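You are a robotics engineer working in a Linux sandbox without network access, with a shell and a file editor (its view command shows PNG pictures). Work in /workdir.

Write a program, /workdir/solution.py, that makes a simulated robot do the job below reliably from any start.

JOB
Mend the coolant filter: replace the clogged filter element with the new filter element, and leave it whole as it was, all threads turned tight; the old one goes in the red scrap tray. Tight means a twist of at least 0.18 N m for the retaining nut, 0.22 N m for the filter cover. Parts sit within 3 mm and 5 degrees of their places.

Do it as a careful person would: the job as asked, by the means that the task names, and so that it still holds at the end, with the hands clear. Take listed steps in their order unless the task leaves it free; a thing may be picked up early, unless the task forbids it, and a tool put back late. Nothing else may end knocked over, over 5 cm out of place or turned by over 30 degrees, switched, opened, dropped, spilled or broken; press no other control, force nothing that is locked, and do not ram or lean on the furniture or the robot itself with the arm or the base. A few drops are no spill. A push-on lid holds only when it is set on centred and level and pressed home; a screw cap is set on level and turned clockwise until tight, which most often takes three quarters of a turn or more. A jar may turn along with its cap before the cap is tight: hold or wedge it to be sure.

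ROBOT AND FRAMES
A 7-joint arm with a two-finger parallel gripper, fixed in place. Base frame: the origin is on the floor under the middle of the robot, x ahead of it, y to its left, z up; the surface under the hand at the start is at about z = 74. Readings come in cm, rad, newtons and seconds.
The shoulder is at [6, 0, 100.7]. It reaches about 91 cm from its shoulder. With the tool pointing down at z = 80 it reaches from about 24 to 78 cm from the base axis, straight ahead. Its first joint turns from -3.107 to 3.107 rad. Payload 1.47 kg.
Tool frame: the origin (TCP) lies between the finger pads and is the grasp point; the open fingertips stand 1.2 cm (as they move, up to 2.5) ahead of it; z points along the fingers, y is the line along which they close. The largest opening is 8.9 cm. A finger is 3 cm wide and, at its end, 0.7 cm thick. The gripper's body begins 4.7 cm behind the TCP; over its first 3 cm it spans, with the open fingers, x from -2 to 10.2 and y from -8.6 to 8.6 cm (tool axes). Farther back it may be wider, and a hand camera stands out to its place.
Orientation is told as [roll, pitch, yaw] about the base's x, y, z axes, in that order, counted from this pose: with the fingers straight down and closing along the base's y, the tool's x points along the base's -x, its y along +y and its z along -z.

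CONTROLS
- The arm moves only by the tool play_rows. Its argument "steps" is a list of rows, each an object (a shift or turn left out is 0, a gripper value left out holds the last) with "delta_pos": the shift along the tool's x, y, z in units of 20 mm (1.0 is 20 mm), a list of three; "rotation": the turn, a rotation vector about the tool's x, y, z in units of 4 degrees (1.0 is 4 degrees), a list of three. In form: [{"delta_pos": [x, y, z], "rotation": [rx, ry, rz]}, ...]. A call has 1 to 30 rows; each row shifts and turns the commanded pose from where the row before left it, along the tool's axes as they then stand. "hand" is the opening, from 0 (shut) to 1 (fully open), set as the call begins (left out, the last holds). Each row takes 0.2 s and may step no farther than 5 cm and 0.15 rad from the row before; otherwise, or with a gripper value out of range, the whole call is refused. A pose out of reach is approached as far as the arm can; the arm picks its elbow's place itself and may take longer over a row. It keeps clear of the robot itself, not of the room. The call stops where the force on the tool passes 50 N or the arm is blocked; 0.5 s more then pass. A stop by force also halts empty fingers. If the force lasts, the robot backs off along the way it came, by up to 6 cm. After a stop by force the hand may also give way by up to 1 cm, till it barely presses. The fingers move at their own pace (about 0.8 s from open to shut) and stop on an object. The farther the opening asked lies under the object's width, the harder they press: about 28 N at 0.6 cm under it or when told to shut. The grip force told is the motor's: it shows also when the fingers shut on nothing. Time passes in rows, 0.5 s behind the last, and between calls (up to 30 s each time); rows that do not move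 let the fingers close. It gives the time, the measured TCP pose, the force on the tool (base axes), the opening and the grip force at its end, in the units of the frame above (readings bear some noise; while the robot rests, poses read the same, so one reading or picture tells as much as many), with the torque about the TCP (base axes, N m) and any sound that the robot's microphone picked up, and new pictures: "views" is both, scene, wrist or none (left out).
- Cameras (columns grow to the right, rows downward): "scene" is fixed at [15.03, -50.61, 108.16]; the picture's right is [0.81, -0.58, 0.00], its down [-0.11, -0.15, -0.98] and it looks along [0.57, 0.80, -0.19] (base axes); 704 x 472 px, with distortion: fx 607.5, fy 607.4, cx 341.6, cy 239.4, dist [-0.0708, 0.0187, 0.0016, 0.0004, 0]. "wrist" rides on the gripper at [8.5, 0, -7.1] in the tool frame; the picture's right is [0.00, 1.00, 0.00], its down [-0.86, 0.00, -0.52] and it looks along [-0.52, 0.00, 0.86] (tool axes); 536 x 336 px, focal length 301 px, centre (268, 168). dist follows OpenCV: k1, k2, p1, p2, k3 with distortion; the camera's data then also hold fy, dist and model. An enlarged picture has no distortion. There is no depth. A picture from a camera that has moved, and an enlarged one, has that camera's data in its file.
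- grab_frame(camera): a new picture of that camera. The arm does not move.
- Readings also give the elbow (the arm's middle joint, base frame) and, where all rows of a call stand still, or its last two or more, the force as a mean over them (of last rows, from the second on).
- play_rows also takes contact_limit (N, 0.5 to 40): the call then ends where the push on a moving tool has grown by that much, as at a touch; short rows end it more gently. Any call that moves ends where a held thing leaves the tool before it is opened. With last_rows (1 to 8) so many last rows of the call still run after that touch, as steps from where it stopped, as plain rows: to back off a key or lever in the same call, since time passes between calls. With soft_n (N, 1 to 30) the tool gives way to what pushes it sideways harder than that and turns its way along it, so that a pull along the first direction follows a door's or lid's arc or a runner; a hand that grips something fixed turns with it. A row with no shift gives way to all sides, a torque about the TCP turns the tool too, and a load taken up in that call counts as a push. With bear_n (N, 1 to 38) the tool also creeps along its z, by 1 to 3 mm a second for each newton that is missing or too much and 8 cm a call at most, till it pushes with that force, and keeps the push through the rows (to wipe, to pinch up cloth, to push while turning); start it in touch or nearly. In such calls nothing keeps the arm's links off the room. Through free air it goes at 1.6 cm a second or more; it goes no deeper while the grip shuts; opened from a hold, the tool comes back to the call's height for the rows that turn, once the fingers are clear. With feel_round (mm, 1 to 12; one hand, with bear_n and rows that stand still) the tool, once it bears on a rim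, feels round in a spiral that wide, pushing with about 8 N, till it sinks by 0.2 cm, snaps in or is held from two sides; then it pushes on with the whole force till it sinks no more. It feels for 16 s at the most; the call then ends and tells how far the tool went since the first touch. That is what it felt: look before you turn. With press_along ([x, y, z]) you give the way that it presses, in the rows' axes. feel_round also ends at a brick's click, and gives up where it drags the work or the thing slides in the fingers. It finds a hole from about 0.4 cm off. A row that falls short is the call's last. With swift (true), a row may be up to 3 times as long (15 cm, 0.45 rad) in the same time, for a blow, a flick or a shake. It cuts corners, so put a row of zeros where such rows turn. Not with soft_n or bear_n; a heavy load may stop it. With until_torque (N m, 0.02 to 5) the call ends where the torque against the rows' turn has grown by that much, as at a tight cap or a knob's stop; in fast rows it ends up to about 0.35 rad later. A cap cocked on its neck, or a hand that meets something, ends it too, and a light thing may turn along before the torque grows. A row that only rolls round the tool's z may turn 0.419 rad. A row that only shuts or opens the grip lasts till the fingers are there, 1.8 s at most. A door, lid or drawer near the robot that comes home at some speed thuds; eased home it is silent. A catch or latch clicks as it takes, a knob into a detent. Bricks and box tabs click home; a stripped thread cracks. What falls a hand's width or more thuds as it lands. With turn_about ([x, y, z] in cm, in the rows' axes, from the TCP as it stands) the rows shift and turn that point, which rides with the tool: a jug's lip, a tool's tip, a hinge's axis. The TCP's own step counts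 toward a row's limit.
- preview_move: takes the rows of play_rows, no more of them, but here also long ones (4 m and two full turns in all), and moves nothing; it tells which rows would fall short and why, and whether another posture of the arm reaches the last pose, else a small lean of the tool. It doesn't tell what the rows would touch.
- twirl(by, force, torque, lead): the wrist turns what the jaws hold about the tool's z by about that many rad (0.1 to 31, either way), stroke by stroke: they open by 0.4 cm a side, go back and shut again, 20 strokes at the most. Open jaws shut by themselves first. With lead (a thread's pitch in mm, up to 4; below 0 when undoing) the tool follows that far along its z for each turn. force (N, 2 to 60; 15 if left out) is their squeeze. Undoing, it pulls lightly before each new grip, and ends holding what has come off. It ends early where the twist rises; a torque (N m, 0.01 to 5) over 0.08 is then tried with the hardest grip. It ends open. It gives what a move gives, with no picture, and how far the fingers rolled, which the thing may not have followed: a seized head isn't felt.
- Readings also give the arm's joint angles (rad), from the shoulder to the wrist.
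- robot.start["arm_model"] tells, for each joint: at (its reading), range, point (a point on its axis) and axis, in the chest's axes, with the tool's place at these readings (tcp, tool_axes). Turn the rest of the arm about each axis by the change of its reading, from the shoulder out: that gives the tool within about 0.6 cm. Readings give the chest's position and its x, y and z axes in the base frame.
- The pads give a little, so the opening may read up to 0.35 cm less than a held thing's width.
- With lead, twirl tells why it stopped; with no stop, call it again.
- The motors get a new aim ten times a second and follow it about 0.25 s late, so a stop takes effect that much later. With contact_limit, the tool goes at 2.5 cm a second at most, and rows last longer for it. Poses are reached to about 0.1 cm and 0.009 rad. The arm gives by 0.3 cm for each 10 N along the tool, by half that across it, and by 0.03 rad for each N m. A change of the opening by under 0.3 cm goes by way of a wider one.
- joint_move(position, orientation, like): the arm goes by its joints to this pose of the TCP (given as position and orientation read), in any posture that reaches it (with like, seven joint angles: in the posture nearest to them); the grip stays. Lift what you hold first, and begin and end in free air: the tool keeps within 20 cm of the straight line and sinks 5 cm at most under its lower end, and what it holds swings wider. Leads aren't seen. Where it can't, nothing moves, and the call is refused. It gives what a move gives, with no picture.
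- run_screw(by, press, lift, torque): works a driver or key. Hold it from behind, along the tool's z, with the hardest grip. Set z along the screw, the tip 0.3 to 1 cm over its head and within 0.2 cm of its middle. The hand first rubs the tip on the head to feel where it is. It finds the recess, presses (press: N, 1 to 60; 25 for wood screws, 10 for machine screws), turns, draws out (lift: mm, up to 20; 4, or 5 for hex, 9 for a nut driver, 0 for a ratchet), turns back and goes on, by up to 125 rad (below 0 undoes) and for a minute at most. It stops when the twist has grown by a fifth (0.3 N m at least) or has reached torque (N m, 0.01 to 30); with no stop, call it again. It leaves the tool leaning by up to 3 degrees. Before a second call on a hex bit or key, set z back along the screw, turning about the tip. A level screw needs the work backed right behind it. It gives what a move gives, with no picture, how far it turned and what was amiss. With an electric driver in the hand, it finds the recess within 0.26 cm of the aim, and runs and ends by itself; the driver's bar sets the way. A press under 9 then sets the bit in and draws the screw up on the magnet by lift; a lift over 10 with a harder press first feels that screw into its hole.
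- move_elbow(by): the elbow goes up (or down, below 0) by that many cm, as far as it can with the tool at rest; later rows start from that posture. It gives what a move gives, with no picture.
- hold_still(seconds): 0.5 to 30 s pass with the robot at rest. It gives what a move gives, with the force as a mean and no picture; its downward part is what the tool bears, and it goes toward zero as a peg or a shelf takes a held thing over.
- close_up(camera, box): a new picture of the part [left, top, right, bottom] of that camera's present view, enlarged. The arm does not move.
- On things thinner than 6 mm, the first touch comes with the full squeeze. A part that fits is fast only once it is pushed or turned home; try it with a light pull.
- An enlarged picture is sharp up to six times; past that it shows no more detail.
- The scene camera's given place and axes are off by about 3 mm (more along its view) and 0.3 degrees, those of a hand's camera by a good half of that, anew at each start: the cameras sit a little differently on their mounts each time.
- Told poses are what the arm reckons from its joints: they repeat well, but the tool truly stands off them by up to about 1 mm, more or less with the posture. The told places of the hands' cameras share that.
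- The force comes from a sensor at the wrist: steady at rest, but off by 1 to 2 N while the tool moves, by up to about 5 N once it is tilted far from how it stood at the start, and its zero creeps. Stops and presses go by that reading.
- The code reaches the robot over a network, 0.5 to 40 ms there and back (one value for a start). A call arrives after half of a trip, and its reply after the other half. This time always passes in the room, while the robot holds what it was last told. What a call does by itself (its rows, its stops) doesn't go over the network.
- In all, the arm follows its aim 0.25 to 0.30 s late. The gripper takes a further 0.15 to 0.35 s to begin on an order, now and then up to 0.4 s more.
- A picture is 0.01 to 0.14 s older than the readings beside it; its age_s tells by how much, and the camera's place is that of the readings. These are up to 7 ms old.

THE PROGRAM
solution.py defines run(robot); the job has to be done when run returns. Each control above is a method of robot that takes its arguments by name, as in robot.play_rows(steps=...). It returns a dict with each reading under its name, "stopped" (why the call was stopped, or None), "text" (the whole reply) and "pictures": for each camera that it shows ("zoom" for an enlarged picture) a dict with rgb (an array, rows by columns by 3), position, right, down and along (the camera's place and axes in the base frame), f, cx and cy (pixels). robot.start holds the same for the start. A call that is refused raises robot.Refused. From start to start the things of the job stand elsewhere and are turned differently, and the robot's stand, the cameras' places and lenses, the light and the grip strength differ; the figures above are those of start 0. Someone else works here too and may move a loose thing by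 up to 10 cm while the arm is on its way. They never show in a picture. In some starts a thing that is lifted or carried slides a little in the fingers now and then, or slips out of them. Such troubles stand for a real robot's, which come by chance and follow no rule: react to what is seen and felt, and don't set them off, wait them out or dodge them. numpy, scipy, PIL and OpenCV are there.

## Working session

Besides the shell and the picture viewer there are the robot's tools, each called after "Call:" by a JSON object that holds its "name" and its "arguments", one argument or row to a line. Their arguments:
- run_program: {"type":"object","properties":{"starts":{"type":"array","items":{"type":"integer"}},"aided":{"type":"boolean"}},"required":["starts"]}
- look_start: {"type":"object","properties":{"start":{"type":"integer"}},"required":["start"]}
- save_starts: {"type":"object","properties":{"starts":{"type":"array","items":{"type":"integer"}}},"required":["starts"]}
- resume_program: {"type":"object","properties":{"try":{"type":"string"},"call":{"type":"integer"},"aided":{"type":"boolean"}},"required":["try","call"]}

Start 0 reads:
time: 0.0
position: [46.61, -11.08, 104.96]
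orientation: [0.0, 0.0, 0.0]
force: [0.0, 0.0, 0.0]
ft_torque: [0.0, 0.0, 0.0]
opening: 8.87
gripper_force: 0.0
joint angles: [-0.86, -0.234, 0.529, 2.014, 0.12, 1.332, 2.77]
elbow: [6.49, 3.49, 130.29]
chest position: [0.0, -0.02, 100.71]
chest axes: [[1.0, 0.0004, 0.0], [-0.0004, 1.0, 0.0], [0.0, 0.0, 1.0]]
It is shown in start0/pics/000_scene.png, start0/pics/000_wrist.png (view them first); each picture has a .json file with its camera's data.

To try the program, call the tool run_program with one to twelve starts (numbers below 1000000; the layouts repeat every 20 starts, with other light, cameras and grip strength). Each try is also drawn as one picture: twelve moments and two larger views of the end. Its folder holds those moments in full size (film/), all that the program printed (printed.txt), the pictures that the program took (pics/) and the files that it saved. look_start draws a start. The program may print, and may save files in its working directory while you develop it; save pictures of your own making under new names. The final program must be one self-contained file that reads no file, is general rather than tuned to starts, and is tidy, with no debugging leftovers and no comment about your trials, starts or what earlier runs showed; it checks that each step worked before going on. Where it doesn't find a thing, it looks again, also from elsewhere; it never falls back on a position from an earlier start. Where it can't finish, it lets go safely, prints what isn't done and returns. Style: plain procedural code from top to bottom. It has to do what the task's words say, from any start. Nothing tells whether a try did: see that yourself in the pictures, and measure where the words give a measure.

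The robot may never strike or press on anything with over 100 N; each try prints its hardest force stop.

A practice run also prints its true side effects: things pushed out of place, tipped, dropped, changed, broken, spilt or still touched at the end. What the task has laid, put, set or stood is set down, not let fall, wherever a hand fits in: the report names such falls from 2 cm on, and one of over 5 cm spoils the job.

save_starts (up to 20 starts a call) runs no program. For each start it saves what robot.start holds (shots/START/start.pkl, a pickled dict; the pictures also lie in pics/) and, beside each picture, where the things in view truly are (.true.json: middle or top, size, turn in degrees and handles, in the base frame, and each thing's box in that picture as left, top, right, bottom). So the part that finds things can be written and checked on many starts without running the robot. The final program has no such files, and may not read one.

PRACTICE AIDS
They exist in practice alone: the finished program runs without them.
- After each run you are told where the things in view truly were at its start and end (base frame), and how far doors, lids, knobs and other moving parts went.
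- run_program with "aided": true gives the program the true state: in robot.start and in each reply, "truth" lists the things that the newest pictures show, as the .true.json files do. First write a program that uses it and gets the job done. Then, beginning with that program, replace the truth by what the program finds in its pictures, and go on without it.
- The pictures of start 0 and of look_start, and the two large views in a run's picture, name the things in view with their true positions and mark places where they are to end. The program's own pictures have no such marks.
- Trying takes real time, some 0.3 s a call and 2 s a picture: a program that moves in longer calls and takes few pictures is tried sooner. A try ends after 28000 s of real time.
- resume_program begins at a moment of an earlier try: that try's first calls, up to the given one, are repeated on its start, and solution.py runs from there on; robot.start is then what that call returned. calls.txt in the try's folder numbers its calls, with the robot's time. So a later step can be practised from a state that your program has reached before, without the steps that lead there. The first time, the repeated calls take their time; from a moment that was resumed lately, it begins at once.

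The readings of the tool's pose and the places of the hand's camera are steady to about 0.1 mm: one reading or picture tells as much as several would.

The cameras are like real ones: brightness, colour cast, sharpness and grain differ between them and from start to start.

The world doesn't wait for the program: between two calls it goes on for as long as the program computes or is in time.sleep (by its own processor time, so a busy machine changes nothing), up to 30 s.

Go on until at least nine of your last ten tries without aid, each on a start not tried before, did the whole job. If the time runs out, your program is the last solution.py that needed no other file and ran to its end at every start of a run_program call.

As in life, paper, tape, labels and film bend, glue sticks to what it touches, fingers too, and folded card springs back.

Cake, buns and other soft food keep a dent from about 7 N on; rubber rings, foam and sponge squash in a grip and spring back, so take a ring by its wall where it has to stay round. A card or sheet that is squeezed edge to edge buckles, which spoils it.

```bash
cd /workdir; ls -laR . | head -50; cat start0/pics/*.json; nproc; free -g; python3 -c "import cv2, numpy, scipy; print(cv2.__version__, numpy.__version__, scipy.__version__)"
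```

```text
.:
total 16
drwxr-xr-x  4 agent agent 4096 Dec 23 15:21 .
drwxr-xr-x 22 root  root  4096 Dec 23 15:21 ..
drwxr-xr-x  2 agent agent 4096 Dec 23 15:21 pics
drwxr-xr-x  3 agent agent 4096 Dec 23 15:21 start0

./pics:
total 8
drwxr-xr-x 2 agent agent 4096 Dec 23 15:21 .
drwxr-xr-x 4 agent agent 4096 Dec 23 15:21 ..

./start0:
total 12
drwxr-xr-x 3 agent agent 4096 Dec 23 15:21 .
drwxr-xr-x 4 agent agent 4096 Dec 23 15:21 ..
drwxr-xr-x 2 agent agent 4096 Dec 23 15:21 pics

./start0/pics:
total 688
drwxr-xr-x 2 agent agent   4096 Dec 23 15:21 .
drwxr-xr-x 3 agent agent   4096 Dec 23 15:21 ..
-rw-r--r-- 1 agent agent    275 Jan  1  1970 000_scene.json
-rw-r--r-- 1 agent agent 490772 Jan  1  1970 000_scene.png
-rw-r--r-- 1 agent agent    194 Jan  1  1970 000_wrist.json
-rw-r--r-- 1 agent agent 194597 Jan  1  1970 000_wrist.png
{"position": [15.03, -50.61, 108.16], "right": [0.8127, -0.5827, 0.0], "down": [-0.1096, -0.1529, -0.9821], "along": [0.5723, 0.7982, -0.1881], "f": 607.5, "cx": 341.6, "cy": 239.4, "fy": 607.4, "dist": [-0.0708, 0.0187, 0.0016, 0.0004, 0], "model": "radial", "age_s": 0.113}{"position": [38.07, -11.08, 111.98], "right": [-0.0029, 1.0, -0.0006], "down": [0.8552, 0.0028, 0.5182], "along": [0.5182, 0.001, -0.8552], "f": 300.7, "cx": 268.0, "cy": 168.0, "age_s": 0.119}2
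               total        used        free      shared  buff/cache   available
Mem:               3           0           3           0           0           3
Swap:              0           0           0
4.12.0 2.3.5 1.16.1
```

View /workdir/start0/pics/000_scene.png

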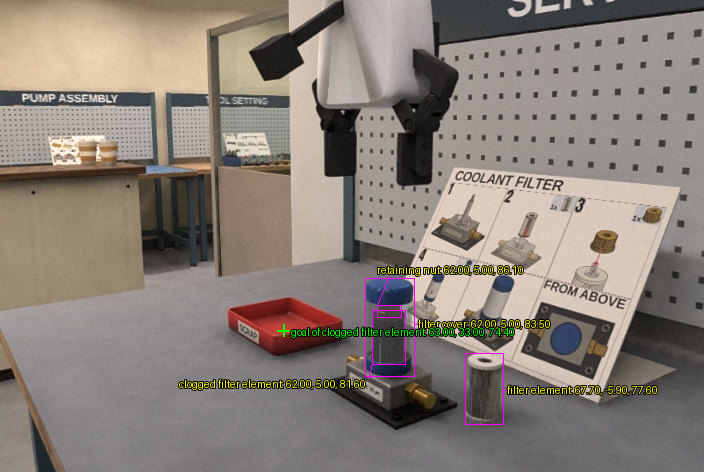

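View /workdir/start0/pics/000_wrist.png

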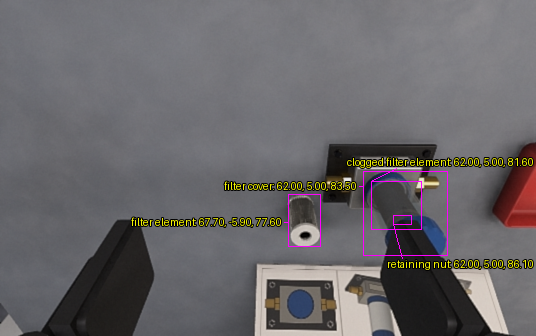

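Call:
{"name": "save_starts", "arguments": {
  "starts": [0,1,2,3,4,5,6,7,8,9,10,11,12,13,14,15,16,17,18,19]
}}

```text
shots/0: start.pkl, pics/000_scene.true.json, pics/000_wrist.true.json
shots/1: start.pkl, pics/000_scene.true.json, pics/000_wrist.true.json
shots/2: start.pkl, pics/000_scene.true.json, pics/000_wrist.true.json
shots/3: start.pkl, pics/000_scene.true.json, pics/000_wrist.true.json
shots/4: start.pkl, pics/000_scene.true.json, pics/000_wrist.true.json
shots/5: start.pkl, pics/000_scene.true.json, pics/000_wrist.true.json
shots/6: start.pkl, pics/000_scene.true.json, pics/000_wrist.true.json
shots/7: start.pkl, pics/000_scene.true.json, pics/000_wrist.true.json
shots/8: start.pkl, pics/000_scene.true.json, pics/000_wrist.true.json
shots/9: start.pkl, pics/000_scene.true.json, pics/000_wrist.true.json
shots/10: start.pkl, pics/000_scene.true.json, pics/000_wrist.true.json
shots/11: start.pkl, pics/000_scene.true.json, pics/000_wrist.true.json
shots/12: start.pkl, pics/000_scene.true.json, pics/000_wrist.true.json
shots/13: start.pkl, pics/000_scene.true.json, pics/000_wrist.true.json
shots/14: start.pkl, pics/000_scene.true.json, pics/000_wrist.true.json
shots/15: start.pkl, pics/000_scene.true.json, pics/000_wrist.true.json
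shots/16: start.pkl, pics/000_scene.true.json, pics/000_wrist.true.json
shots/17: start.pkl, pics/000_scene.true.json, pics/000_wrist.true.json
shots/18: start.pkl, pics/000_scene.true.json, pics/000_wrist.true.json
shots/19: start.pkl, pics/000_scene.true.json, pics/000_wrist.true.json
```

```bash
cd /workdir; ls -R shots/0; cat shots/0/pics/*.true.json; python3 -c "
import pickle
d=pickle.load(open('shots/0/start.pkl','rb'))
for k,v in d.items():
    if k=='pictures':
        for c,p in v.items(): print(c,{a:(b if a!='rgb' else b.shape) for a,b in p.items()})
    else: print(k,v)
"
```

```text
shots/0:
pics
start.pkl

shots/0/pics:
000_scene.json
000_scene.png
000_scene.true.json
000_wrist.json
000_wrist.png
000_wrist.true.json
{"time_s": 0.0, "things": [{"name": "filter element", "centre": [67.7, -5.9, 77.6], "size": [4.0, 4.0, 7.2], "yaw": -109.0, "tilt": 0, "foot_top_z": [74.0, 81.2], "box": [465, 353, 503, 424]}, {"name": "retaining nut", "centre": [62.0, 5.0, 86.1], "size": [3.0, 3.0, 1.8], "yaw": -90.0, "tilt": 0, "foot_top_z": [85.2, 87.0], "box": [377, 305, 401, 317]}, {"name": "filter cover", "centre": [62.0, 5.0, 83.5], "size": [5.9, 5.9, 11.0], "yaw": -90.0, "tilt": 0, "foot_top_z": [78.0, 89.0], "box": [365, 278, 414, 376]}, {"name": "clogged filter element", "centre": [62.0, 5.0, 81.6], "size": [4.0, 4.0, 7.2], "yaw": -90.0, "tilt": 0, "foot_top_z": [78.0, 85.2], "box": [372, 310, 405, 364]}, {"name": "red scrap tray", "top": [63.0, 33.0, 74.4], "size": [15.6, 11.6], "yaw": -90.0}]}{"time_s": 0.0, "things": [{"name": "filter element", "centre": [67.7, -5.9, 77.6], "size": [4.0, 4.0, 7.2], "yaw": -109.0, "tilt": 0, "foot_top_z": [74.0, 81.2], "box": [288, 194, 320, 246]}, {"name": "retaining nut", "centre": [62.0, 5.0, 86.1], "size": [3.0, 3.0, 1.8], "yaw":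 -90.0, "tilt": 0, "foot_top_z": [85.2, 87.0], "box": [393, 215, 411, 224]}, {"name": "filter cover", "centre": [62.0, 5.0, 83.5], "size": [5.9, 5.9, 11.0], "yaw": -90.0, "tilt": 0, "foot_top_z": [78.0, 89.0], "box": [363, 171, 447, 255]}, {"name": "clogged filter element", "centre": [62.0, 5.0, 81.6], "size": [4.0, 4.0, 7.2], "yaw": -90.0, "tilt": 0, "foot_top_z": [78.0, 85.2], "box": [371, 181, 421, 229]}, {"name": "red scrap tray", "top": [63.0, 33.0, 74.4], "size": [15.6, 11.6], "yaw": -90.0}]}stopped None
text time: 0.0
position: [46.61, -11.08, 104.96]
orientation: [0.0, 0.0, 0.0]
force: [0.0, 0.0, 0.0]
ft_torque: [0.0, 0.0, 0.0]
opening: 8.87
gripper_force: 0.0
joint angles: [-0.86, -0.234, 0.529, 2.014, 0.12, 1.332, 2.77]
elbow: [6.49, 3.49, 130.29]
chest position: [0.0, -0.02, 100.71]
chest axes: [[1.0, 0.0004, 0.0], [-0.0004, 1.0, 0.0], [0.0, 0.0, 1.0]]
time 0.0
position [46.61, -11.08, 104.96]
orientation [0.0, 0.0, 0.0]
force [0.0, 0.0, 0.0]
ft_torque [0.0, 0.0, 0.0]
opening 8.87
gripper_force 0.0
joint angles [-0.86, -0.234, 0.529, 2.014, 0.12, 1.332, 2.77]
elbow [6.49, 3.49, 130.29]
chest position [0.0, -0.02, 100.71]
chest axes [[1.0, 0.0004, 0.0], [-0.0004, 1.0, 0.0], [0.0, 0.0, 1.0]]
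scene {'position': array([ 15.03, -50.61, 108.16]), 'right': array([ 0.8127, -0.5827,  0.    ]), 'down': array([-0.1096, -0.1529, -0.9821]), 'along': array([ 0.5723,  0.7982, -0.1881]), 'f': 607.5, 'cx': 341.6, 'cy': 239.4, 'fy': 607.4, 'dist': array([-0.0708,  0.0187,  0.0016,  0.0004,  0.    ]), 'model': 'radial', 'age_s': 0.113, 'rgb': (472, 704, 3)}
wrist {'position': array([ 38.07, -11.08, 111.98]), 'right': array([-2.9e-03,  1.0e+00, -6.0e-04]), 'down': array([0.8552, 0.0028, 0.5182]), 'along': array([ 0.5182,  0.001 , -0.8552]), 'f': 300.7, 'cx': 268.0, 'cy': 168.0, 'age_s': 0.119, 'rgb': (336, 536, 3)}
arm_model {'at': [-0.86027, -0.2337, 0.52918, 2.01376, 0.1206, 1.33204, 2.76949], 'range': [[-3.05433, 3.05433], [-2.02458, 2.05949], [-3.05433, 3.05433], [-0.05236, 3.15905], [-3.05433, 3.05433], [-1.65806, 3.10669], [-3.05433, 3.05433]], 'point': [[6.0, 0.0, 0.0], [6.0, 0.0, 0.0], [1.58, 5.14, 28.5], [6.46, 3.53, 29.55], [39.5, -8.35, 28.93], [39.5, -8.35, 28.93], [46.58, -11.11, 19.23]], 'axis': [[0.0, 0.0, 1.0], [0.758, 0.6522, 0.0], [-0.151, 0.1755, 0.9728], [0.3341, 0.9353, -0.1169], [0.9053, -0.3529, -0.2365], [0.3632, 0.9317, -0.0001], [0.0, -0.0001, -1.0]], 'slides': [False, False, False, False, False, False, False], 'tcp': [46.58, -11.11, 4.25], 'tool_axes': [[-1.0, -0.0004, 0.0], [-0.0004, 1.0, 0.0], [0.0, -0.0001, -1.0]]}
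```

```bash
cd /workdir; python3 -c "
import pickle,json,numpy as np,cv2
S=[];W=[]
for i in range(20):
    d=pickle.load(open(f'shots/{i}/start.pkl','rb'))
    s=d['pictures']['scene']['rgb'];w=d['pictures']['wrist']['rgb']
    print(i,s.shape,w.shape,d['position'],d['orientation'],d['pictures']['scene']['position'],d['chest_position'] if 'chest_position' in d else d.get('chest position'))
    S.append(cv2.resize(s,(470,315)));W.append(cv2.resize(w,(470,295)))
for n,L in (('s',S),('w',W)):
    im=np.vstack([np.hstack(L[r*4:r*4+4]) for r in range(5)])
    cv2.imwrite(f'pics/all_{n}.png',im[...,::-1])
"
```

```text
0 (472, 704, 3) (336, 536, 3) [46.61, -11.08, 104.96] [0.0, 0.0, 0.0] [ 15.03 -50.61 108.16] [0.0, -0.02, 100.71]
1 (472, 704, 3) (336, 536, 3) [44.1, 20.23, 110.69] [0.0, 0.0, 0.002] [-58.05 -92.57 137.63] [-0.0, 0.0, 100.7]
2 (472, 704, 3) (336, 536, 3) [39.79, -5.13, 110.25] [0.002, 0.0, 0.0] [ 33.29 -55.86 124.91] [0.02, 0.03, 100.71]
3 (472, 704, 3) (336, 536, 3) [38.96, -2.73, 106.13] [0.0, 0.0, 0.0] [ 10.73 -90.1  121.89] [-0.02, -0.02, 100.71]
4 (472, 704, 3) (336, 536, 3) [41.61, -7.45, 112.45] [0.0, 0.0, 0.002] [ 41.19  94.16 112.58] [0.01, -0.0, 100.69]
5 (472, 704, 3) (336, 536, 3) [37.21, 1.32, 110.47] [0.0, 0.0, 0.002] [-11.13 -85.99 137.81] [-0.01, 0.0, 100.7]
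6 (472, 704, 3) (336, 536, 3) [47.15, -9.2, 108.48] [-0.002, -0.002, 0.002] [-13.    61.81 118.16] [-0.0, -0.01, 100.71]
7 (472, 704, 3) (336, 536, 3) [41.82, -21.29, 111.57] [0.0, 0.0, 0.0] [  6.44 -72.85 112.2 ] [0.01, -0.01, 100.7]
8 (472, 704, 3) (336, 536, 3) [39.19, 0.02, 109.12] [0.002, -0.004, -0.002] [-37.78 -53.82 107.66] [-0.01, -0.01, 100.72]
9 (472, 704, 3) (336, 536, 3) [41.83, 31.74, 115.37] [0.0, 0.0, 0.0] [-53.06 -93.41 135.96] [-0.01, -0.01, 100.72]
10 (472, 704, 3) (336, 536, 3) [39.18, 0.04, 111.04] [0.0, 0.002, 0.0] [ 37.99 -46.19 112.37] [0.0, -0.01, 100.7]
11 (472, 704, 3) (336, 536, 3) [41.23, -21.05, 108.84] [0.0, 0.0, 0.0] [ 12.88  84.14 107.54] [-0.0, -0.0, 100.71]
12 (472, 704, 3) (336, 536, 3) [32.47, 32.92, 114.9] [0.0, 0.0, 0.002] [-14.58 -67.34 112.51] [-0.0, 0.0, 100.69]
13 (472, 704, 3) (336, 536, 3) [35.19, 5.29, 113.84] [0.0, 0.002, 0.0] [-45.59  26.24 114.73] [-0.0, -0.01, 100.71]
14 (472, 704, 3) (336, 536, 3) [39.61, 23.92, 108.18] [-0.002, 0.0, 0.004] [  7.33 -97.23 116.96] [0.0, -0.01, 100.69]
15 (472, 704, 3) (336, 536, 3) [34.09, 31.29, 115.44] [0.0, -0.002, 0.002] [ 12.21 -66.03 130.03] [-0.01, 0.0, 100.69]
16 (472, 704, 3) (336, 536, 3) [40.99, -6.26, 105.17] [-0.002, 0.0, 0.001] [-24.45  48.88 117.01] [-0.0, 0.0, 100.7]
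17 (472, 704, 3) (336, 536, 3) [37.94, 9.71, 115.14] [0.0, 0.0, 0.002] [   1.34 -105.59  128.59] [0.0, 0.01, 100.7]
18 (472, 704, 3) (336, 536, 3) [36.82, 13.3, 107.62] [0.0, 0.0, 0.0] [-28.5  102.45 119.84] [0.0, -0.02, 100.69]
19 (472, 704, 3) (336, 536, 3) [38.98, 30.46, 115.59] [0.0, 0.0, 0.002] [ 14.59 -72.41 113.08] [0.02, 0.0, 100.71]
```

View /workdir/pics/all_s.png

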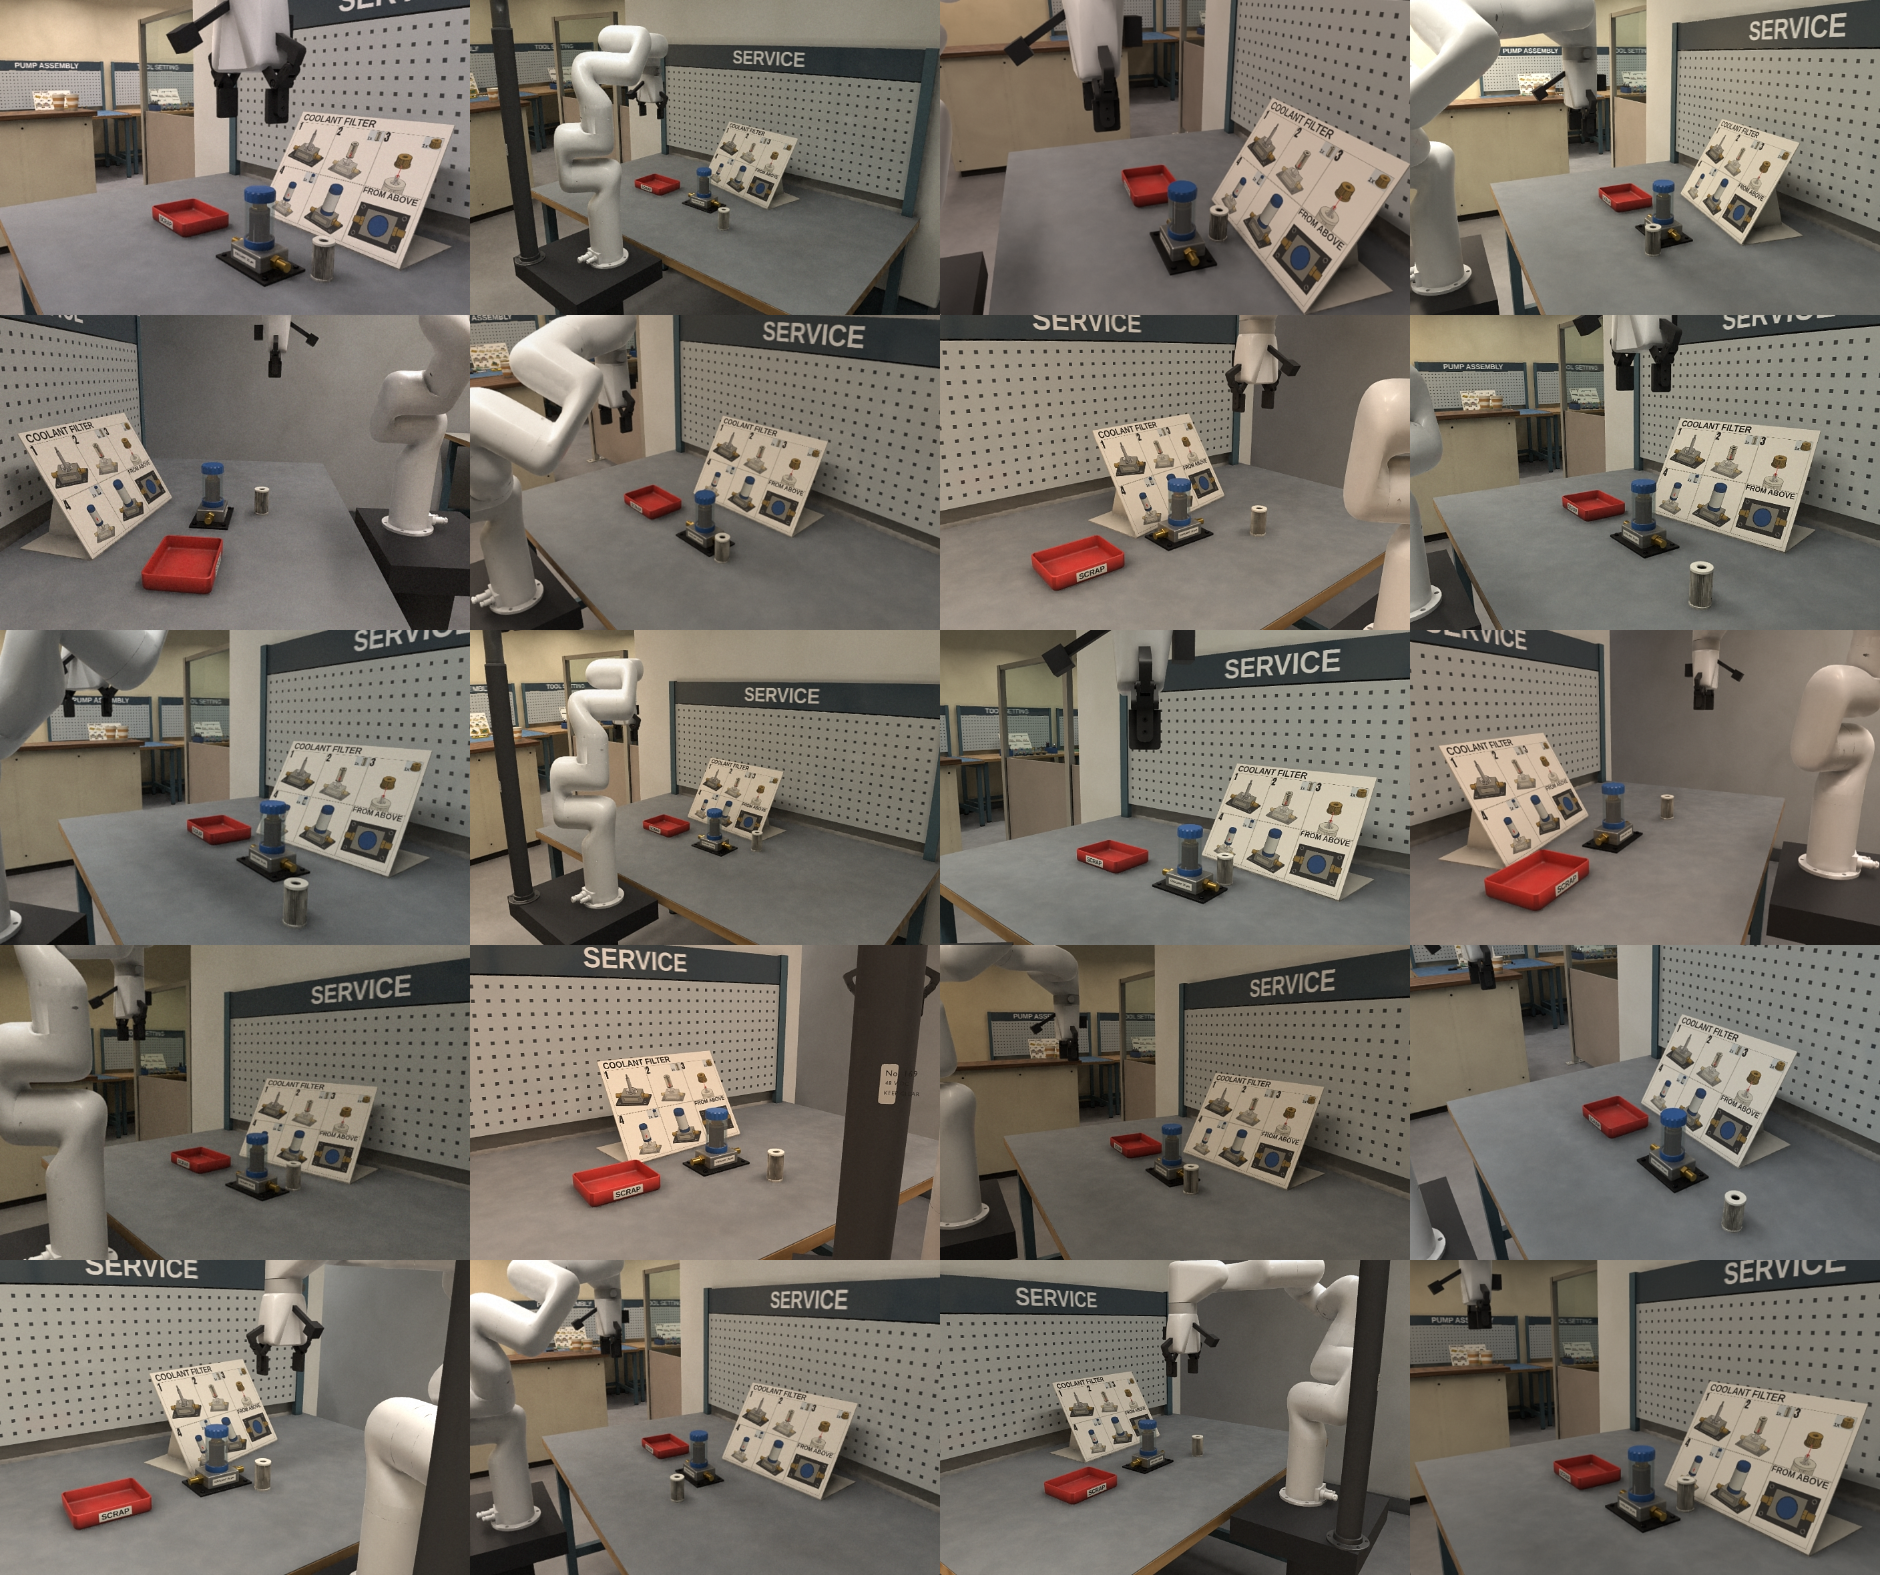

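View /workdir/pics/all_w.png

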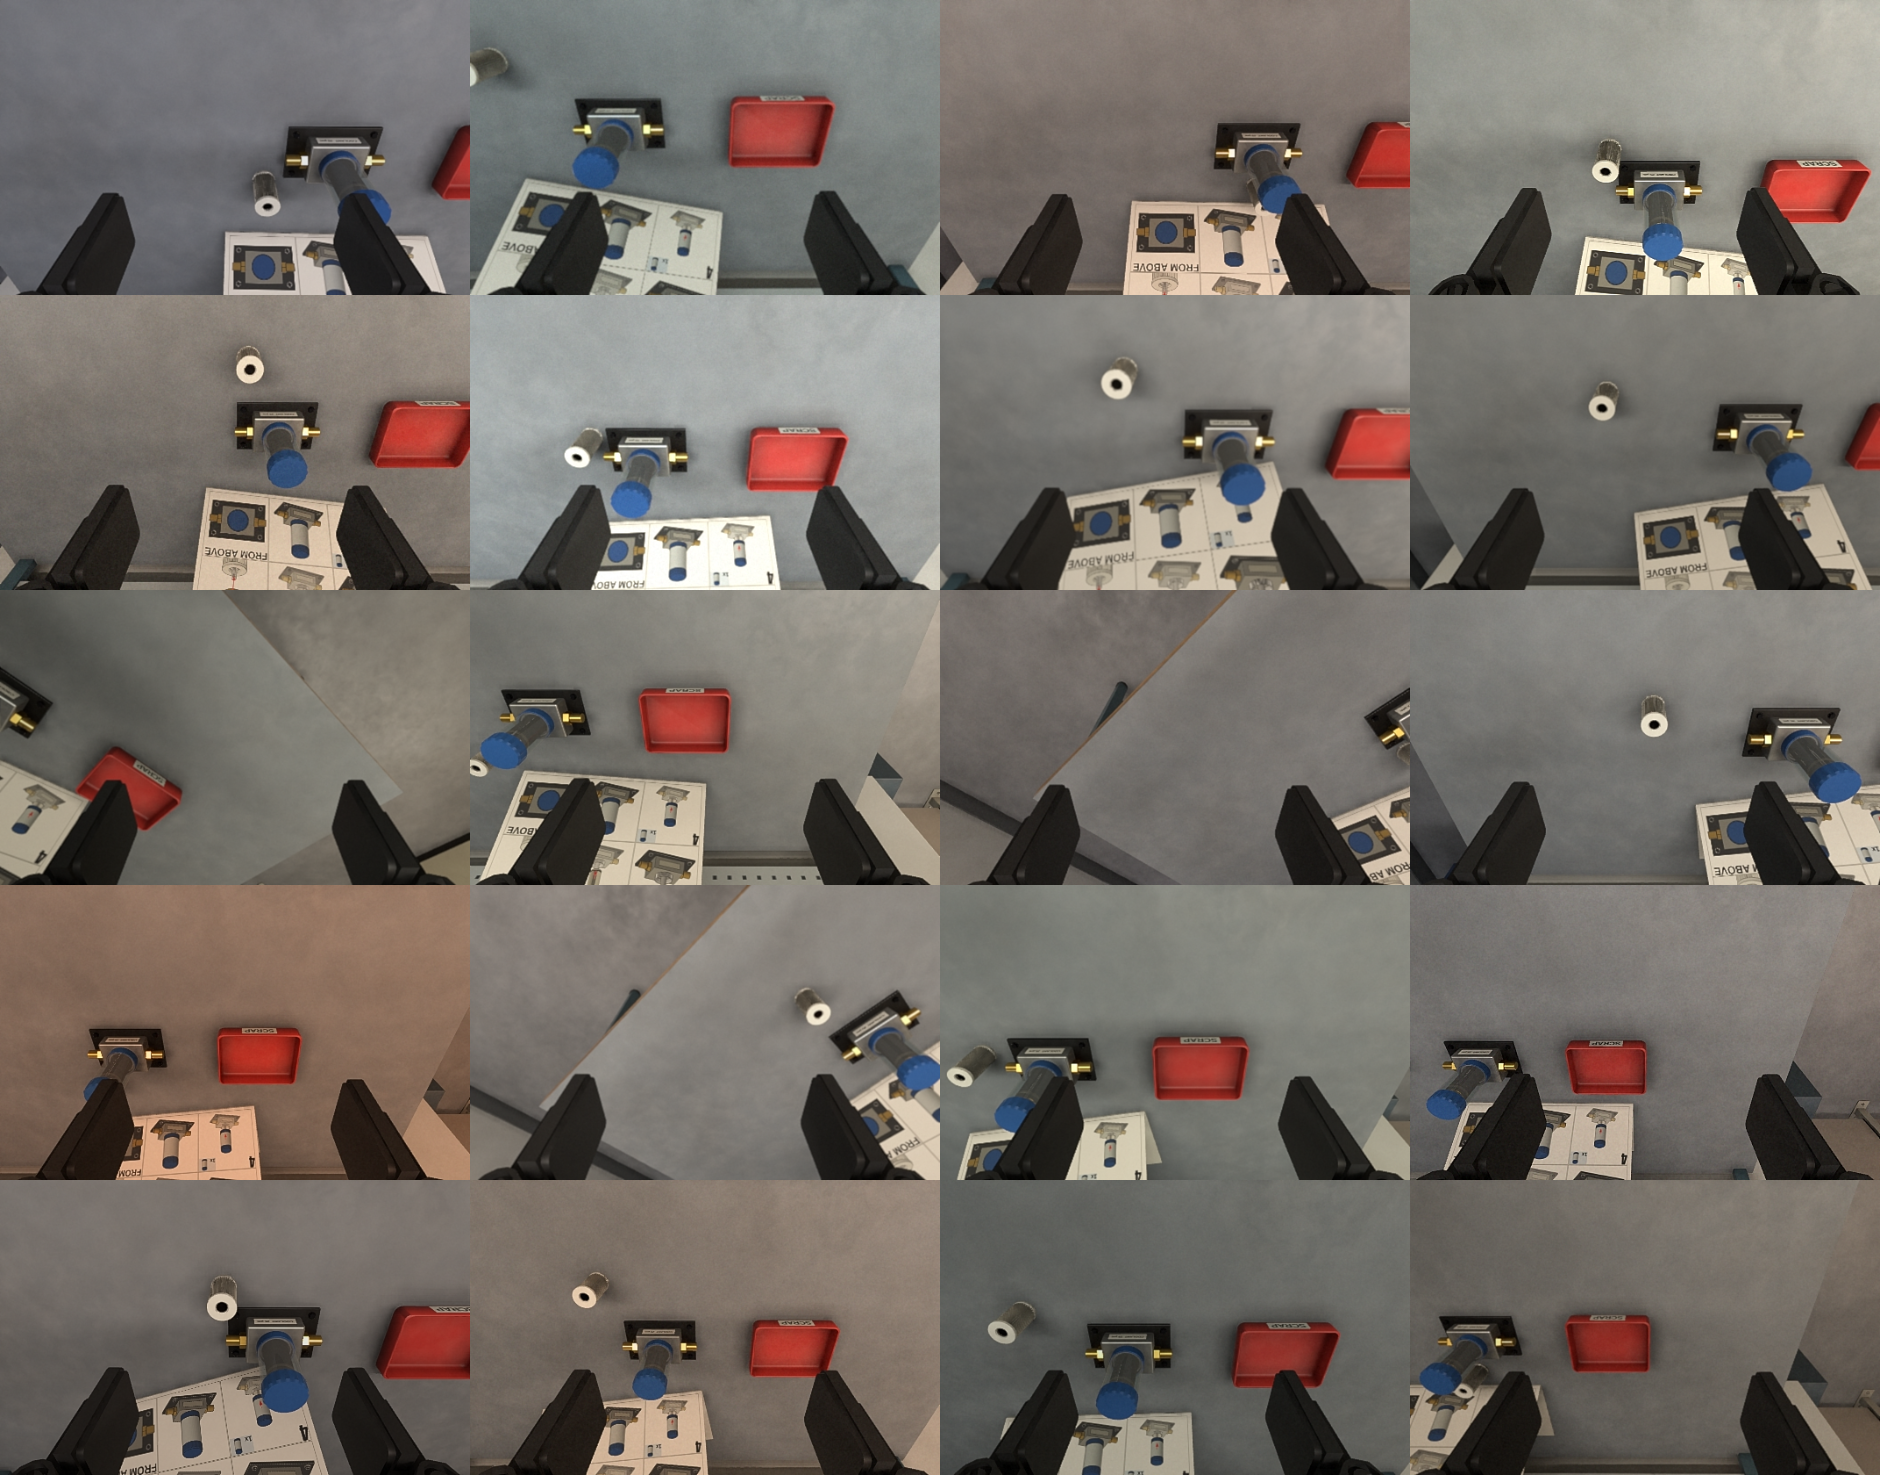

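```bash
cd /workdir; python3 -c "
import json
for i in range(20):
    T={}
    for c in ('scene','wrist'):
        for t in json.load(open(f'shots/{i}/pics/000_{c}.true.json'))['things']: T[t['name']]=t
    print(i)
    for n,t in T.items(): print('   ',n,t.get('centre',t.get('top')),t['size'],t['yaw'],t.get('foot_top_z'))
"
```

```text
0
    filter element [67.7, -5.9, 77.6] [4.0, 4.0, 7.2] -109.0 [74.0, 81.2]
    retaining nut [62.0, 5.0, 86.1] [3.0, 3.0, 1.8] -90.0 [85.2, 87.0]
    filter cover [62.0, 5.0, 83.5] [5.9, 5.9, 11.0] -90.0 [78.0, 89.0]
    clogged filter element [62.0, 5.0, 81.6] [4.0, 4.0, 7.2] -90.0 [78.0, 85.2]
    red scrap tray [63.0, 33.0, 74.4] [15.6, 11.6] -90.0 None
1
    filter element [45.5, -13.7, 77.6] [4.0, 4.0, 7.2] -73.0 [74.0, 81.2]
    retaining nut [57.0, 5.0, 86.1] [3.0, 3.0, 1.8] -90.0 [85.2, 87.0]
    filter cover [57.0, 5.0, 83.5] [5.9, 5.9, 11.0] -90.0 [78.0, 89.0]
    clogged filter element [57.0, 5.0, 81.6] [4.0, 4.0, 7.2] -90.0 [78.0, 85.2]
    red scrap tray [58.0, 33.0, 74.4] [15.6, 11.6] -90.0 None
    scrap tray [58.0, 33.0, 75.7] [17.0, 13.0, 3.5] -90.0 [74.0, 77.5]
2
    filter element [66.2, 11.7, 77.6] [4.0, 4.0, 7.2] 175.0 [74.0, 81.2]
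    retaining nut [57.0, 10.0, 86.1] [3.0, 3.0, 1.8] -90.0 [85.2, 87.0]
    filter cover [57.0, 10.0, 83.5] [5.9, 5.9, 11.0] -90.0 [78.0, 89.0]
    clogged filter element [57.0, 10.0, 81.6] [4.0, 4.0, 7.2] -90.0 [78.0, 85.2]
    red scrap tray [58.0, 38.0, 74.4] [15.6, 11.6] -90.0 None
3
    filter element [54.3, -8.6, 77.6] [4.0, 4.0, 7.2] 134.0 [74.0, 81.2]
    retaining nut [62.0, 0.0, 86.1] [3.0, 3.0, 1.8] -90.0 [85.2, 87.0]
    filter cover [62.0, 0.0, 83.5] [5.9, 5.9, 11.0] -90.0 [78.0, 89.0]
    clogged filter element [62.0, 0.0, 81.6] [4.0, 4.0, 7.2] -90.0 [78.0, 85.2]
    red scrap tray [63.0, 28.0, 74.4] [15.6, 11.6] -90.0 None
4
    filter element [44.1, -5.6, 77.6] [4.0, 4.0, 7.2] -171.0 [74.0, 81.2]
    retaining nut [57.0, 0.0, 86.1] [3.0, 3.0, 1.8] -90.0 [85.2, 87.0]
    filter cover [57.0, 0.0, 83.5] [5.9, 5.9, 11.0] -90.0 [78.0, 89.0]
    clogged filter element [57.0, 0.0, 81.6] [4.0, 4.0, 7.2] -90.0 [78.0, 85.2]
    red scrap tray [58.0, 28.0, 74.4] [15.6, 11.6] -90.0 None
5
    filter element [54.0, -20.4, 77.6] [4.0, 4.0, 7.2] 163.0 [74.0, 81.2]
    retaining nut [57.0, -10.0, 86.1] [3.0, 3.0, 1.8] -90.0 [85.2, 87.0]
    filter cover [57.0, -10.0, 83.5] [5.9, 5.9, 11.0] -90.0 [78.0, 89.0]
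    clogged filter element [57.0, -10.0, 81.6] [4.0, 4.0, 7.2] -90.0 [78.0, 85.2]
    red scrap tray [58.0, 18.0, 74.4] [15.6, 11.6] -90.0 None
    scrap tray [58.0, 18.0, 75.7] [17.0, 13.0, 3.5] -90.0 [74.0, 77.5]
6
    filter element [50.3, -17.0, 77.6] [4.0, 4.0, 7.2] -80.0 [74.0, 81.2]
    retaining nut [62.0, 0.0, 86.1] [3.0, 3.0, 1.8] -90.0 [85.2, 87.0]
    filter cover [62.0, 0.0, 83.5] [5.9, 5.9, 11.0] -90.0 [78.0, 89.0]
    clogged filter element [62.0, 0.0, 81.6] [4.0, 4.0, 7.2] -90.0 [78.0, 85.2]
    red scrap tray [63.0, 28.0, 74.4] [15.6, 11.6] -90.0 None
    leaflet [81.5, -8.9, 87.3] [42.0, 19.3, 26.5] -77.0 [74.0, 100.5]
7
    filter element [49.8, -27.7, 77.6] [4.0, 4.0, 7.2] 45.0 [74.0, 81.2]
    retaining nut [57.0, 0.0, 86.1] [3.0, 3.0, 1.8] -90.0 [85.2, 87.0]
    filter cover [57.0, 0.0, 83.5] [5.9, 5.9, 11.0] -90.0 [78.0, 89.0]
    clogged filter element [57.0, 0.0, 81.6] [4.0, 4.0, 7.2] -90.0 [78.0, 85.2]
8
    filter element [23.5, -48.1, 77.6] [4.0, 4.0, 7.2] 158.0 [74.0, 81.2]
    retaining nut [47.4, -40.3, 86.1] [3.0, 3.0, 1.8] -135.0 [85.2, 87.0]
    filter cover [47.4, -40.3, 83.5] [5.9, 5.9, 11.0] -135.0 [78.0, 89.0]
    clogged filter element [47.4, -40.3, 81.6] [4.0, 4.0, 7.2] -135.0 [78.0, 85.2]
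    red scrap tray [67.9, -21.2, 74.4] [15.6, 11.6] -135.0 None
9
    filter element [65.7, -13.4, 77.6] [4.0, 4.0, 7.2] 47.0 [74.0, 81.2]
    retaining nut [57.0, 0.0, 86.1] [3.0, 3.0, 1.8] -90.0 [85.2, 87.0]
    filter cover [57.0, 0.0, 83.5] [5.9, 5.9, 11.0] -90.0 [78.0, 89.0]
    clogged filter element [57.0, 0.0, 81.6] [4.0, 4.0, 7.2] -90.0 [78.0, 85.2]
    red scrap tray [58.0, 28.0, 74.4] [15.6, 11.6] -90.0 None
    scrap tray [58.0, 28.0, 75.7] [17.0, 13.0, 3.5] -90.0 [74.0, 77.5]
10
    filter element [59.9, 46.3, 77.6] [4.0, 4.0, 7.2] 161.0 [74.0, 81.2]
    retaining nut [50.9, 43.8, 86.1] [3.0, 3.0, 1.8] -45.0 [85.2, 87.0]
    filter cover [50.9, 43.8, 83.5] [5.9, 5.9, 11.0] -45.0 [78.0, 89.0]
    clogged filter element [50.9, 43.8, 81.6] [4.0, 4.0, 7.2] -45.0 [78.0, 85.2]
    red scrap tray [31.8, 64.3, 74.4] [15.6, 11.6] -45.0 None
11
    filter element [51.5, -19.7, 77.6] [4.0, 4.0, 7.2] 113.0 [74.0, 81.2]
    retaining nut [57.0, 5.0, 86.1] [3.0, 3.0, 1.8] -90.0 [85.2, 87.0]
    filter cover [57.0, 5.0, 83.5] [5.9, 5.9, 11.0] -90.0 [78.0, 89.0]
    clogged filter element [57.0, 5.0, 81.6] [4.0, 4.0, 7.2] -90.0 [78.0, 85.2]
    red scrap tray [58.0, 33.0, 74.4] [15.6, 11.6] -90.0 None
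12
    filter element [65.0, 4.1, 77.6] [4.0, 4.0, 7.2] 43.0 [74.0, 81.2]
    retaining nut [57.0, 10.0, 86.1] [3.0, 3.0, 1.8] -90.0 [85.2, 87.0]
    filter cover [57.0, 10.0, 83.5] [5.9, 5.9, 11.0] -90.0 [78.0, 89.0]
    clogged filter element [57.0, 10.0, 81.6] [4.0, 4.0, 7.2] -90.0 [78.0, 85.2]
    red scrap tray [58.0, 38.0, 74.4] [15.6, 11.6] -90.0 None
13
    filter element [47.3, 24.8, 77.6] [4.0, 4.0, 7.2] 84.0 [74.0, 81.2]
    retaining nut [54.4, 40.3, 86.1] [3.0, 3.0, 1.8] -45.0 [85.2, 87.0]
    filter cover [54.4, 40.3, 83.5] [5.9, 5.9, 11.0] -45.0 [78.0, 89.0]
    clogged filter element [54.4, 40.3, 81.6] [4.0, 4.0, 7.2] -45.0 [78.0, 85.2]
14
    filter element [60.5, -12.8, 77.6] [4.0, 4.0, 7.2] 23.0 [74.0, 81.2]
    retaining nut [62.0, 0.0, 86.1] [3.0, 3.0, 1.8] -90.0 [85.2, 87.0]
    filter cover [62.0, 0.0, 83.5] [5.9, 5.9, 11.0] -90.0 [78.0, 89.0]
    clogged filter element [62.0, 0.0, 81.6] [4.0, 4.0, 7.2] -90.0 [78.0, 85.2]
    red scrap tray [63.0, 28.0, 74.4] [15.6, 11.6] -90.0 None
    scrap tray [63.0, 28.0, 75.7] [17.0, 13.0, 3.5] -90.0 [74.0, 77.5]
15
    filter element [60.2, -26.6, 77.6] [4.0, 4.0, 7.2] -107.0 [74.0, 81.2]
    retaining nut [62.0, -5.0, 86.1] [3.0, 3.0, 1.8] -90.0 [85.2, 87.0]
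    filter cover [62.0, -5.0, 83.5] [5.9, 5.9, 11.0] -90.0 [78.0, 89.0]
    clogged filter element [62.0, -5.0, 81.6] [4.0, 4.0, 7.2] -90.0 [78.0, 85.2]
    red scrap tray [63.0, 23.0, 74.4] [15.6, 11.6] -90.0 None
16
    filter element [48.5, -8.1, 77.6] [4.0, 4.0, 7.2] -86.0 [74.0, 81.2]
    retaining nut [57.0, 0.0, 86.1] [3.0, 3.0, 1.8] -90.0 [85.2, 87.0]
    filter cover [57.0, 0.0, 83.5] [5.9, 5.9, 11.0] -90.0 [78.0, 89.0]
    clogged filter element [57.0, 0.0, 81.6] [4.0, 4.0, 7.2] -90.0 [78.0, 85.2]
    red scrap tray [58.0, 28.0, 74.4] [15.6, 11.6] -90.0 None
    leaflet [78.1, -12.4, 87.3] [42.0, 19.3, 26.5] -70.0 [74.0, 100.5]
17
    filter element [48.5, -11.0, 77.6] [4.0, 4.0, 7.2] 91.0 [74.0, 81.2]
    retaining nut [62.0, 0.0, 86.1] [3.0, 3.0, 1.8] -90.0 [85.2, 87.0]
    filter cover [62.0, 0.0, 83.5] [5.9, 5.9, 11.0] -90.0 [78.0, 89.0]
    clogged filter element [62.0, 0.0, 81.6] [4.0, 4.0, 7.2] -90.0 [78.0, 85.2]
    red scrap tray [63.0, 28.0, 74.4] [15.6, 11.6] -90.0 None
18
    filter element [49.5, -13.1, 77.6] [4.0, 4.0, 7.2] 25.0 [74.0, 81.2]
    retaining nut [57.0, 5.0, 86.1] [3.0, 3.0, 1.8] -90.0 [85.2, 87.0]
    filter cover [57.0, 5.0, 83.5] [5.9, 5.9, 11.0] -90.0 [78.0, 89.0]
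    clogged filter element [57.0, 5.0, 81.6] [4.0, 4.0, 7.2] -90.0 [78.0, 85.2]
    red scrap tray [58.0, 33.0, 74.4] [15.6, 11.6] -90.0 None
    scrap tray [58.0, 33.0, 75.7] [17.0, 13.0, 3.5] -90.0 [74.0, 77.5]
19
    filter element [71.6, -8.6, 77.6] [4.0, 4.0, 7.2] 18.0 [74.0, 81.2]
    retaining nut [62.0, -5.0, 86.1] [3.0, 3.0, 1.8] -90.0 [85.2, 87.0]
    filter cover [62.0, -5.0, 83.5] [5.9, 5.9, 11.0] -90.0 [78.0, 89.0]
    clogged filter element [62.0, -5.0, 81.6] [4.0, 4.0, 7.2] -90.0 [78.0, 85.2]
    red scrap tray [63.0, 23.0, 74.4] [15.6, 11.6] -90.0 None
```

```bash
cd /workdir; cat > solution.py <<'EOF'
import numpy as np
def run(robot):
    r=robot.close_up(camera="scene", box=[410,160,690,410])
    print(r["text"]); print({k:v for k,v in r.items() if k not in("text","pictures")})
    print({k:{a:b for a,b in v.items() if a!='rgb'} for k,v in r["pictures"].items()})
    r=robot.close_up(camera="scene", box=[320,260,520,440])
    r=robot.close_up(camera="scene", box=[430,175,590,270])
    r=robot.close_up(camera="scene", box=[550,190,680,300])
    r=robot.close_up(camera="scene", box=[410,240,540,350])
    r=robot.close_up(camera="wrist", box=[270,130,470,260])
    print(dir(robot))
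EOF
```

```text
(no output)
```

Call:
{"name": "run_program", "arguments": {
  "starts": [0],
  "aided": true
}}

```text
start 0: the program ran to its end; ended at 0 s after 6 calls; force stops 0; side effects: none; picture: runs/002_start0/film.png
truly, at the start (base frame, cm): filter element middle [67.7, -5.9, 77.6], turned -109.0 degrees; retaining nut middle [62.0, 5.0, 86.1], turned -90.0 degrees; filter cover middle [62.0, 5.0, 83.5], turned -90.0 degrees; clogged filter element middle [62.0, 5.0, 81.6], turned -90.0 degrees; red scrap tray top [63.0, 33.0, 74.4], turned -90.0 degrees
truly, at the end (base frame, cm): filter element middle [67.7, -5.9, 77.6], turned -109.0 degrees; retaining nut middle [62.0, 5.0, 86.1], turned -90.0 degrees; filter cover middle [62.0, 5.0, 83.5], turned -90.0 degrees; clogged filter element middle [62.0, 5.0, 81.6], turned -90.0 degrees; red scrap tray top [63.0, 33.0, 74.4], turned -90.0 degrees
1.85 times; it has an f, cx and cy of its own
{'stopped': None, '1.85 times; it has an f, cx and cy of its own': '', 'truth': [{'name': 'filter element', 'centre': [67.7, -5.9, 77.6], 'size': [4.0, 4.0, 7.2], 'yaw': -109.0, 'tilt': 0, 'foot_top_z': [74.0, 81.2]}, {'name': 'retaining nut', 'centre': [62.0, 5.0, 86.1], 'size': [3.0, 3.0, 1.8], 'yaw': -90.0, 'tilt': 0, 'foot_top_z': [85.2, 87.0]}, {'name': 'filter cover', 'centre': [62.0, 5.0, 83.5], 'size': [5.9, 5.9, 11.0], 'yaw': -90.0, 'tilt': 0, 'foot_top_z': [78.0, 89.0]}, {'name': 'clogged filter element', 'centre': [62.0, 5.0, 81.6], 'size': [4.0, 4.0, 7.2], 'yaw': -90.0, 'tilt': 0, 'foot_top_z': [78.0, 85.2]}, {'name': 'red scrap tray', 'top': [63.0, 33.0, 74.4], 'size': [15.6, 11.6], 'yaw': -90.0}]}
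{'zoom': {'position': array([ 15.03, -50.61, 108.16]), 'right': array([ 0.8127, -0.5827,  0.    ]), 'down': array([-0.1096, -0.1529, -0.9821]), 'along': array([ 0.5723,  0.7982, -0.1881]), 'f': 1122.4, 'cx': 5.6, 'cy': 150.9, 'age_s': 0.11}}
['Refused', '__class__', '__delattr__', '__dict__', '__dir__', '__doc__', '__eq__', '__firstlineno__', '__format__', '__ge__', '__getattr__', '__getattribute__', '__getstate__', '__gt__', '__hash__', '__init__', '__init_subclass__', '__le__', '__lt__', '__module__', '__ne__', '__new__', '__reduce__', '__reduce_ex__', '__repr__', '__setattr__', '__sizeof__', '__static_attributes__', '__str__', '__subclasshook__', '__weakref__', '_answer', '_n', 'start']
```

```bash
cd /workdir; ls -R runs/002_start0; cat runs/002_start0/calls.txt; python3 -c "
import cv2,glob,numpy as np
fs=sorted(glob.glob('runs/002_start0/pics/*zoom*.png'))
ims=[cv2.imread(f) for f in fs]
print([i.shape for i in ims])
H=480
c=np.zeros((2*H,3*710,3),np.uint8)
for k,i in enumerate(ims): c[(k//3)*H:(k//3)*H+i.shape[0],(k%3)*710:(k%3)*710+i.shape[1]]=i
cv2.imwrite('pics/z.png',c)
"
```

```text
runs/002_start0:
calls.txt
film
film.png
pics
printed.txt
solution.py

runs/002_start0/film:
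00_0s.png
01_0s.png
02_0s.png
03_0s.png
04_0s.png
05_0s.png
06_0s.png
07_0s.png
08_0s.png
09_0s.png
10_0s.png
11_0s.png

runs/002_start0/pics:
000_scene.json
000_scene.png
000_wrist.json
000_wrist.png
001_zoom.json
001_zoom.png
002_zoom.json
002_zoom.png
003_zoom.json
003_zoom.png
004_zoom.json
004_zoom.png
005_zoom.json
005_zoom.png
006_zoom.json
006_zoom.png
1 0.0 s close_up
2 0.0 s close_up
3 0.1 s close_up
4 0.1 s close_up
5 0.1 s close_up
6 0.1 s close_up
[(474, 704, 3), (474, 704, 3), (474, 704, 3), (474, 704, 3), (474, 704, 3), (336, 536, 3)]
```

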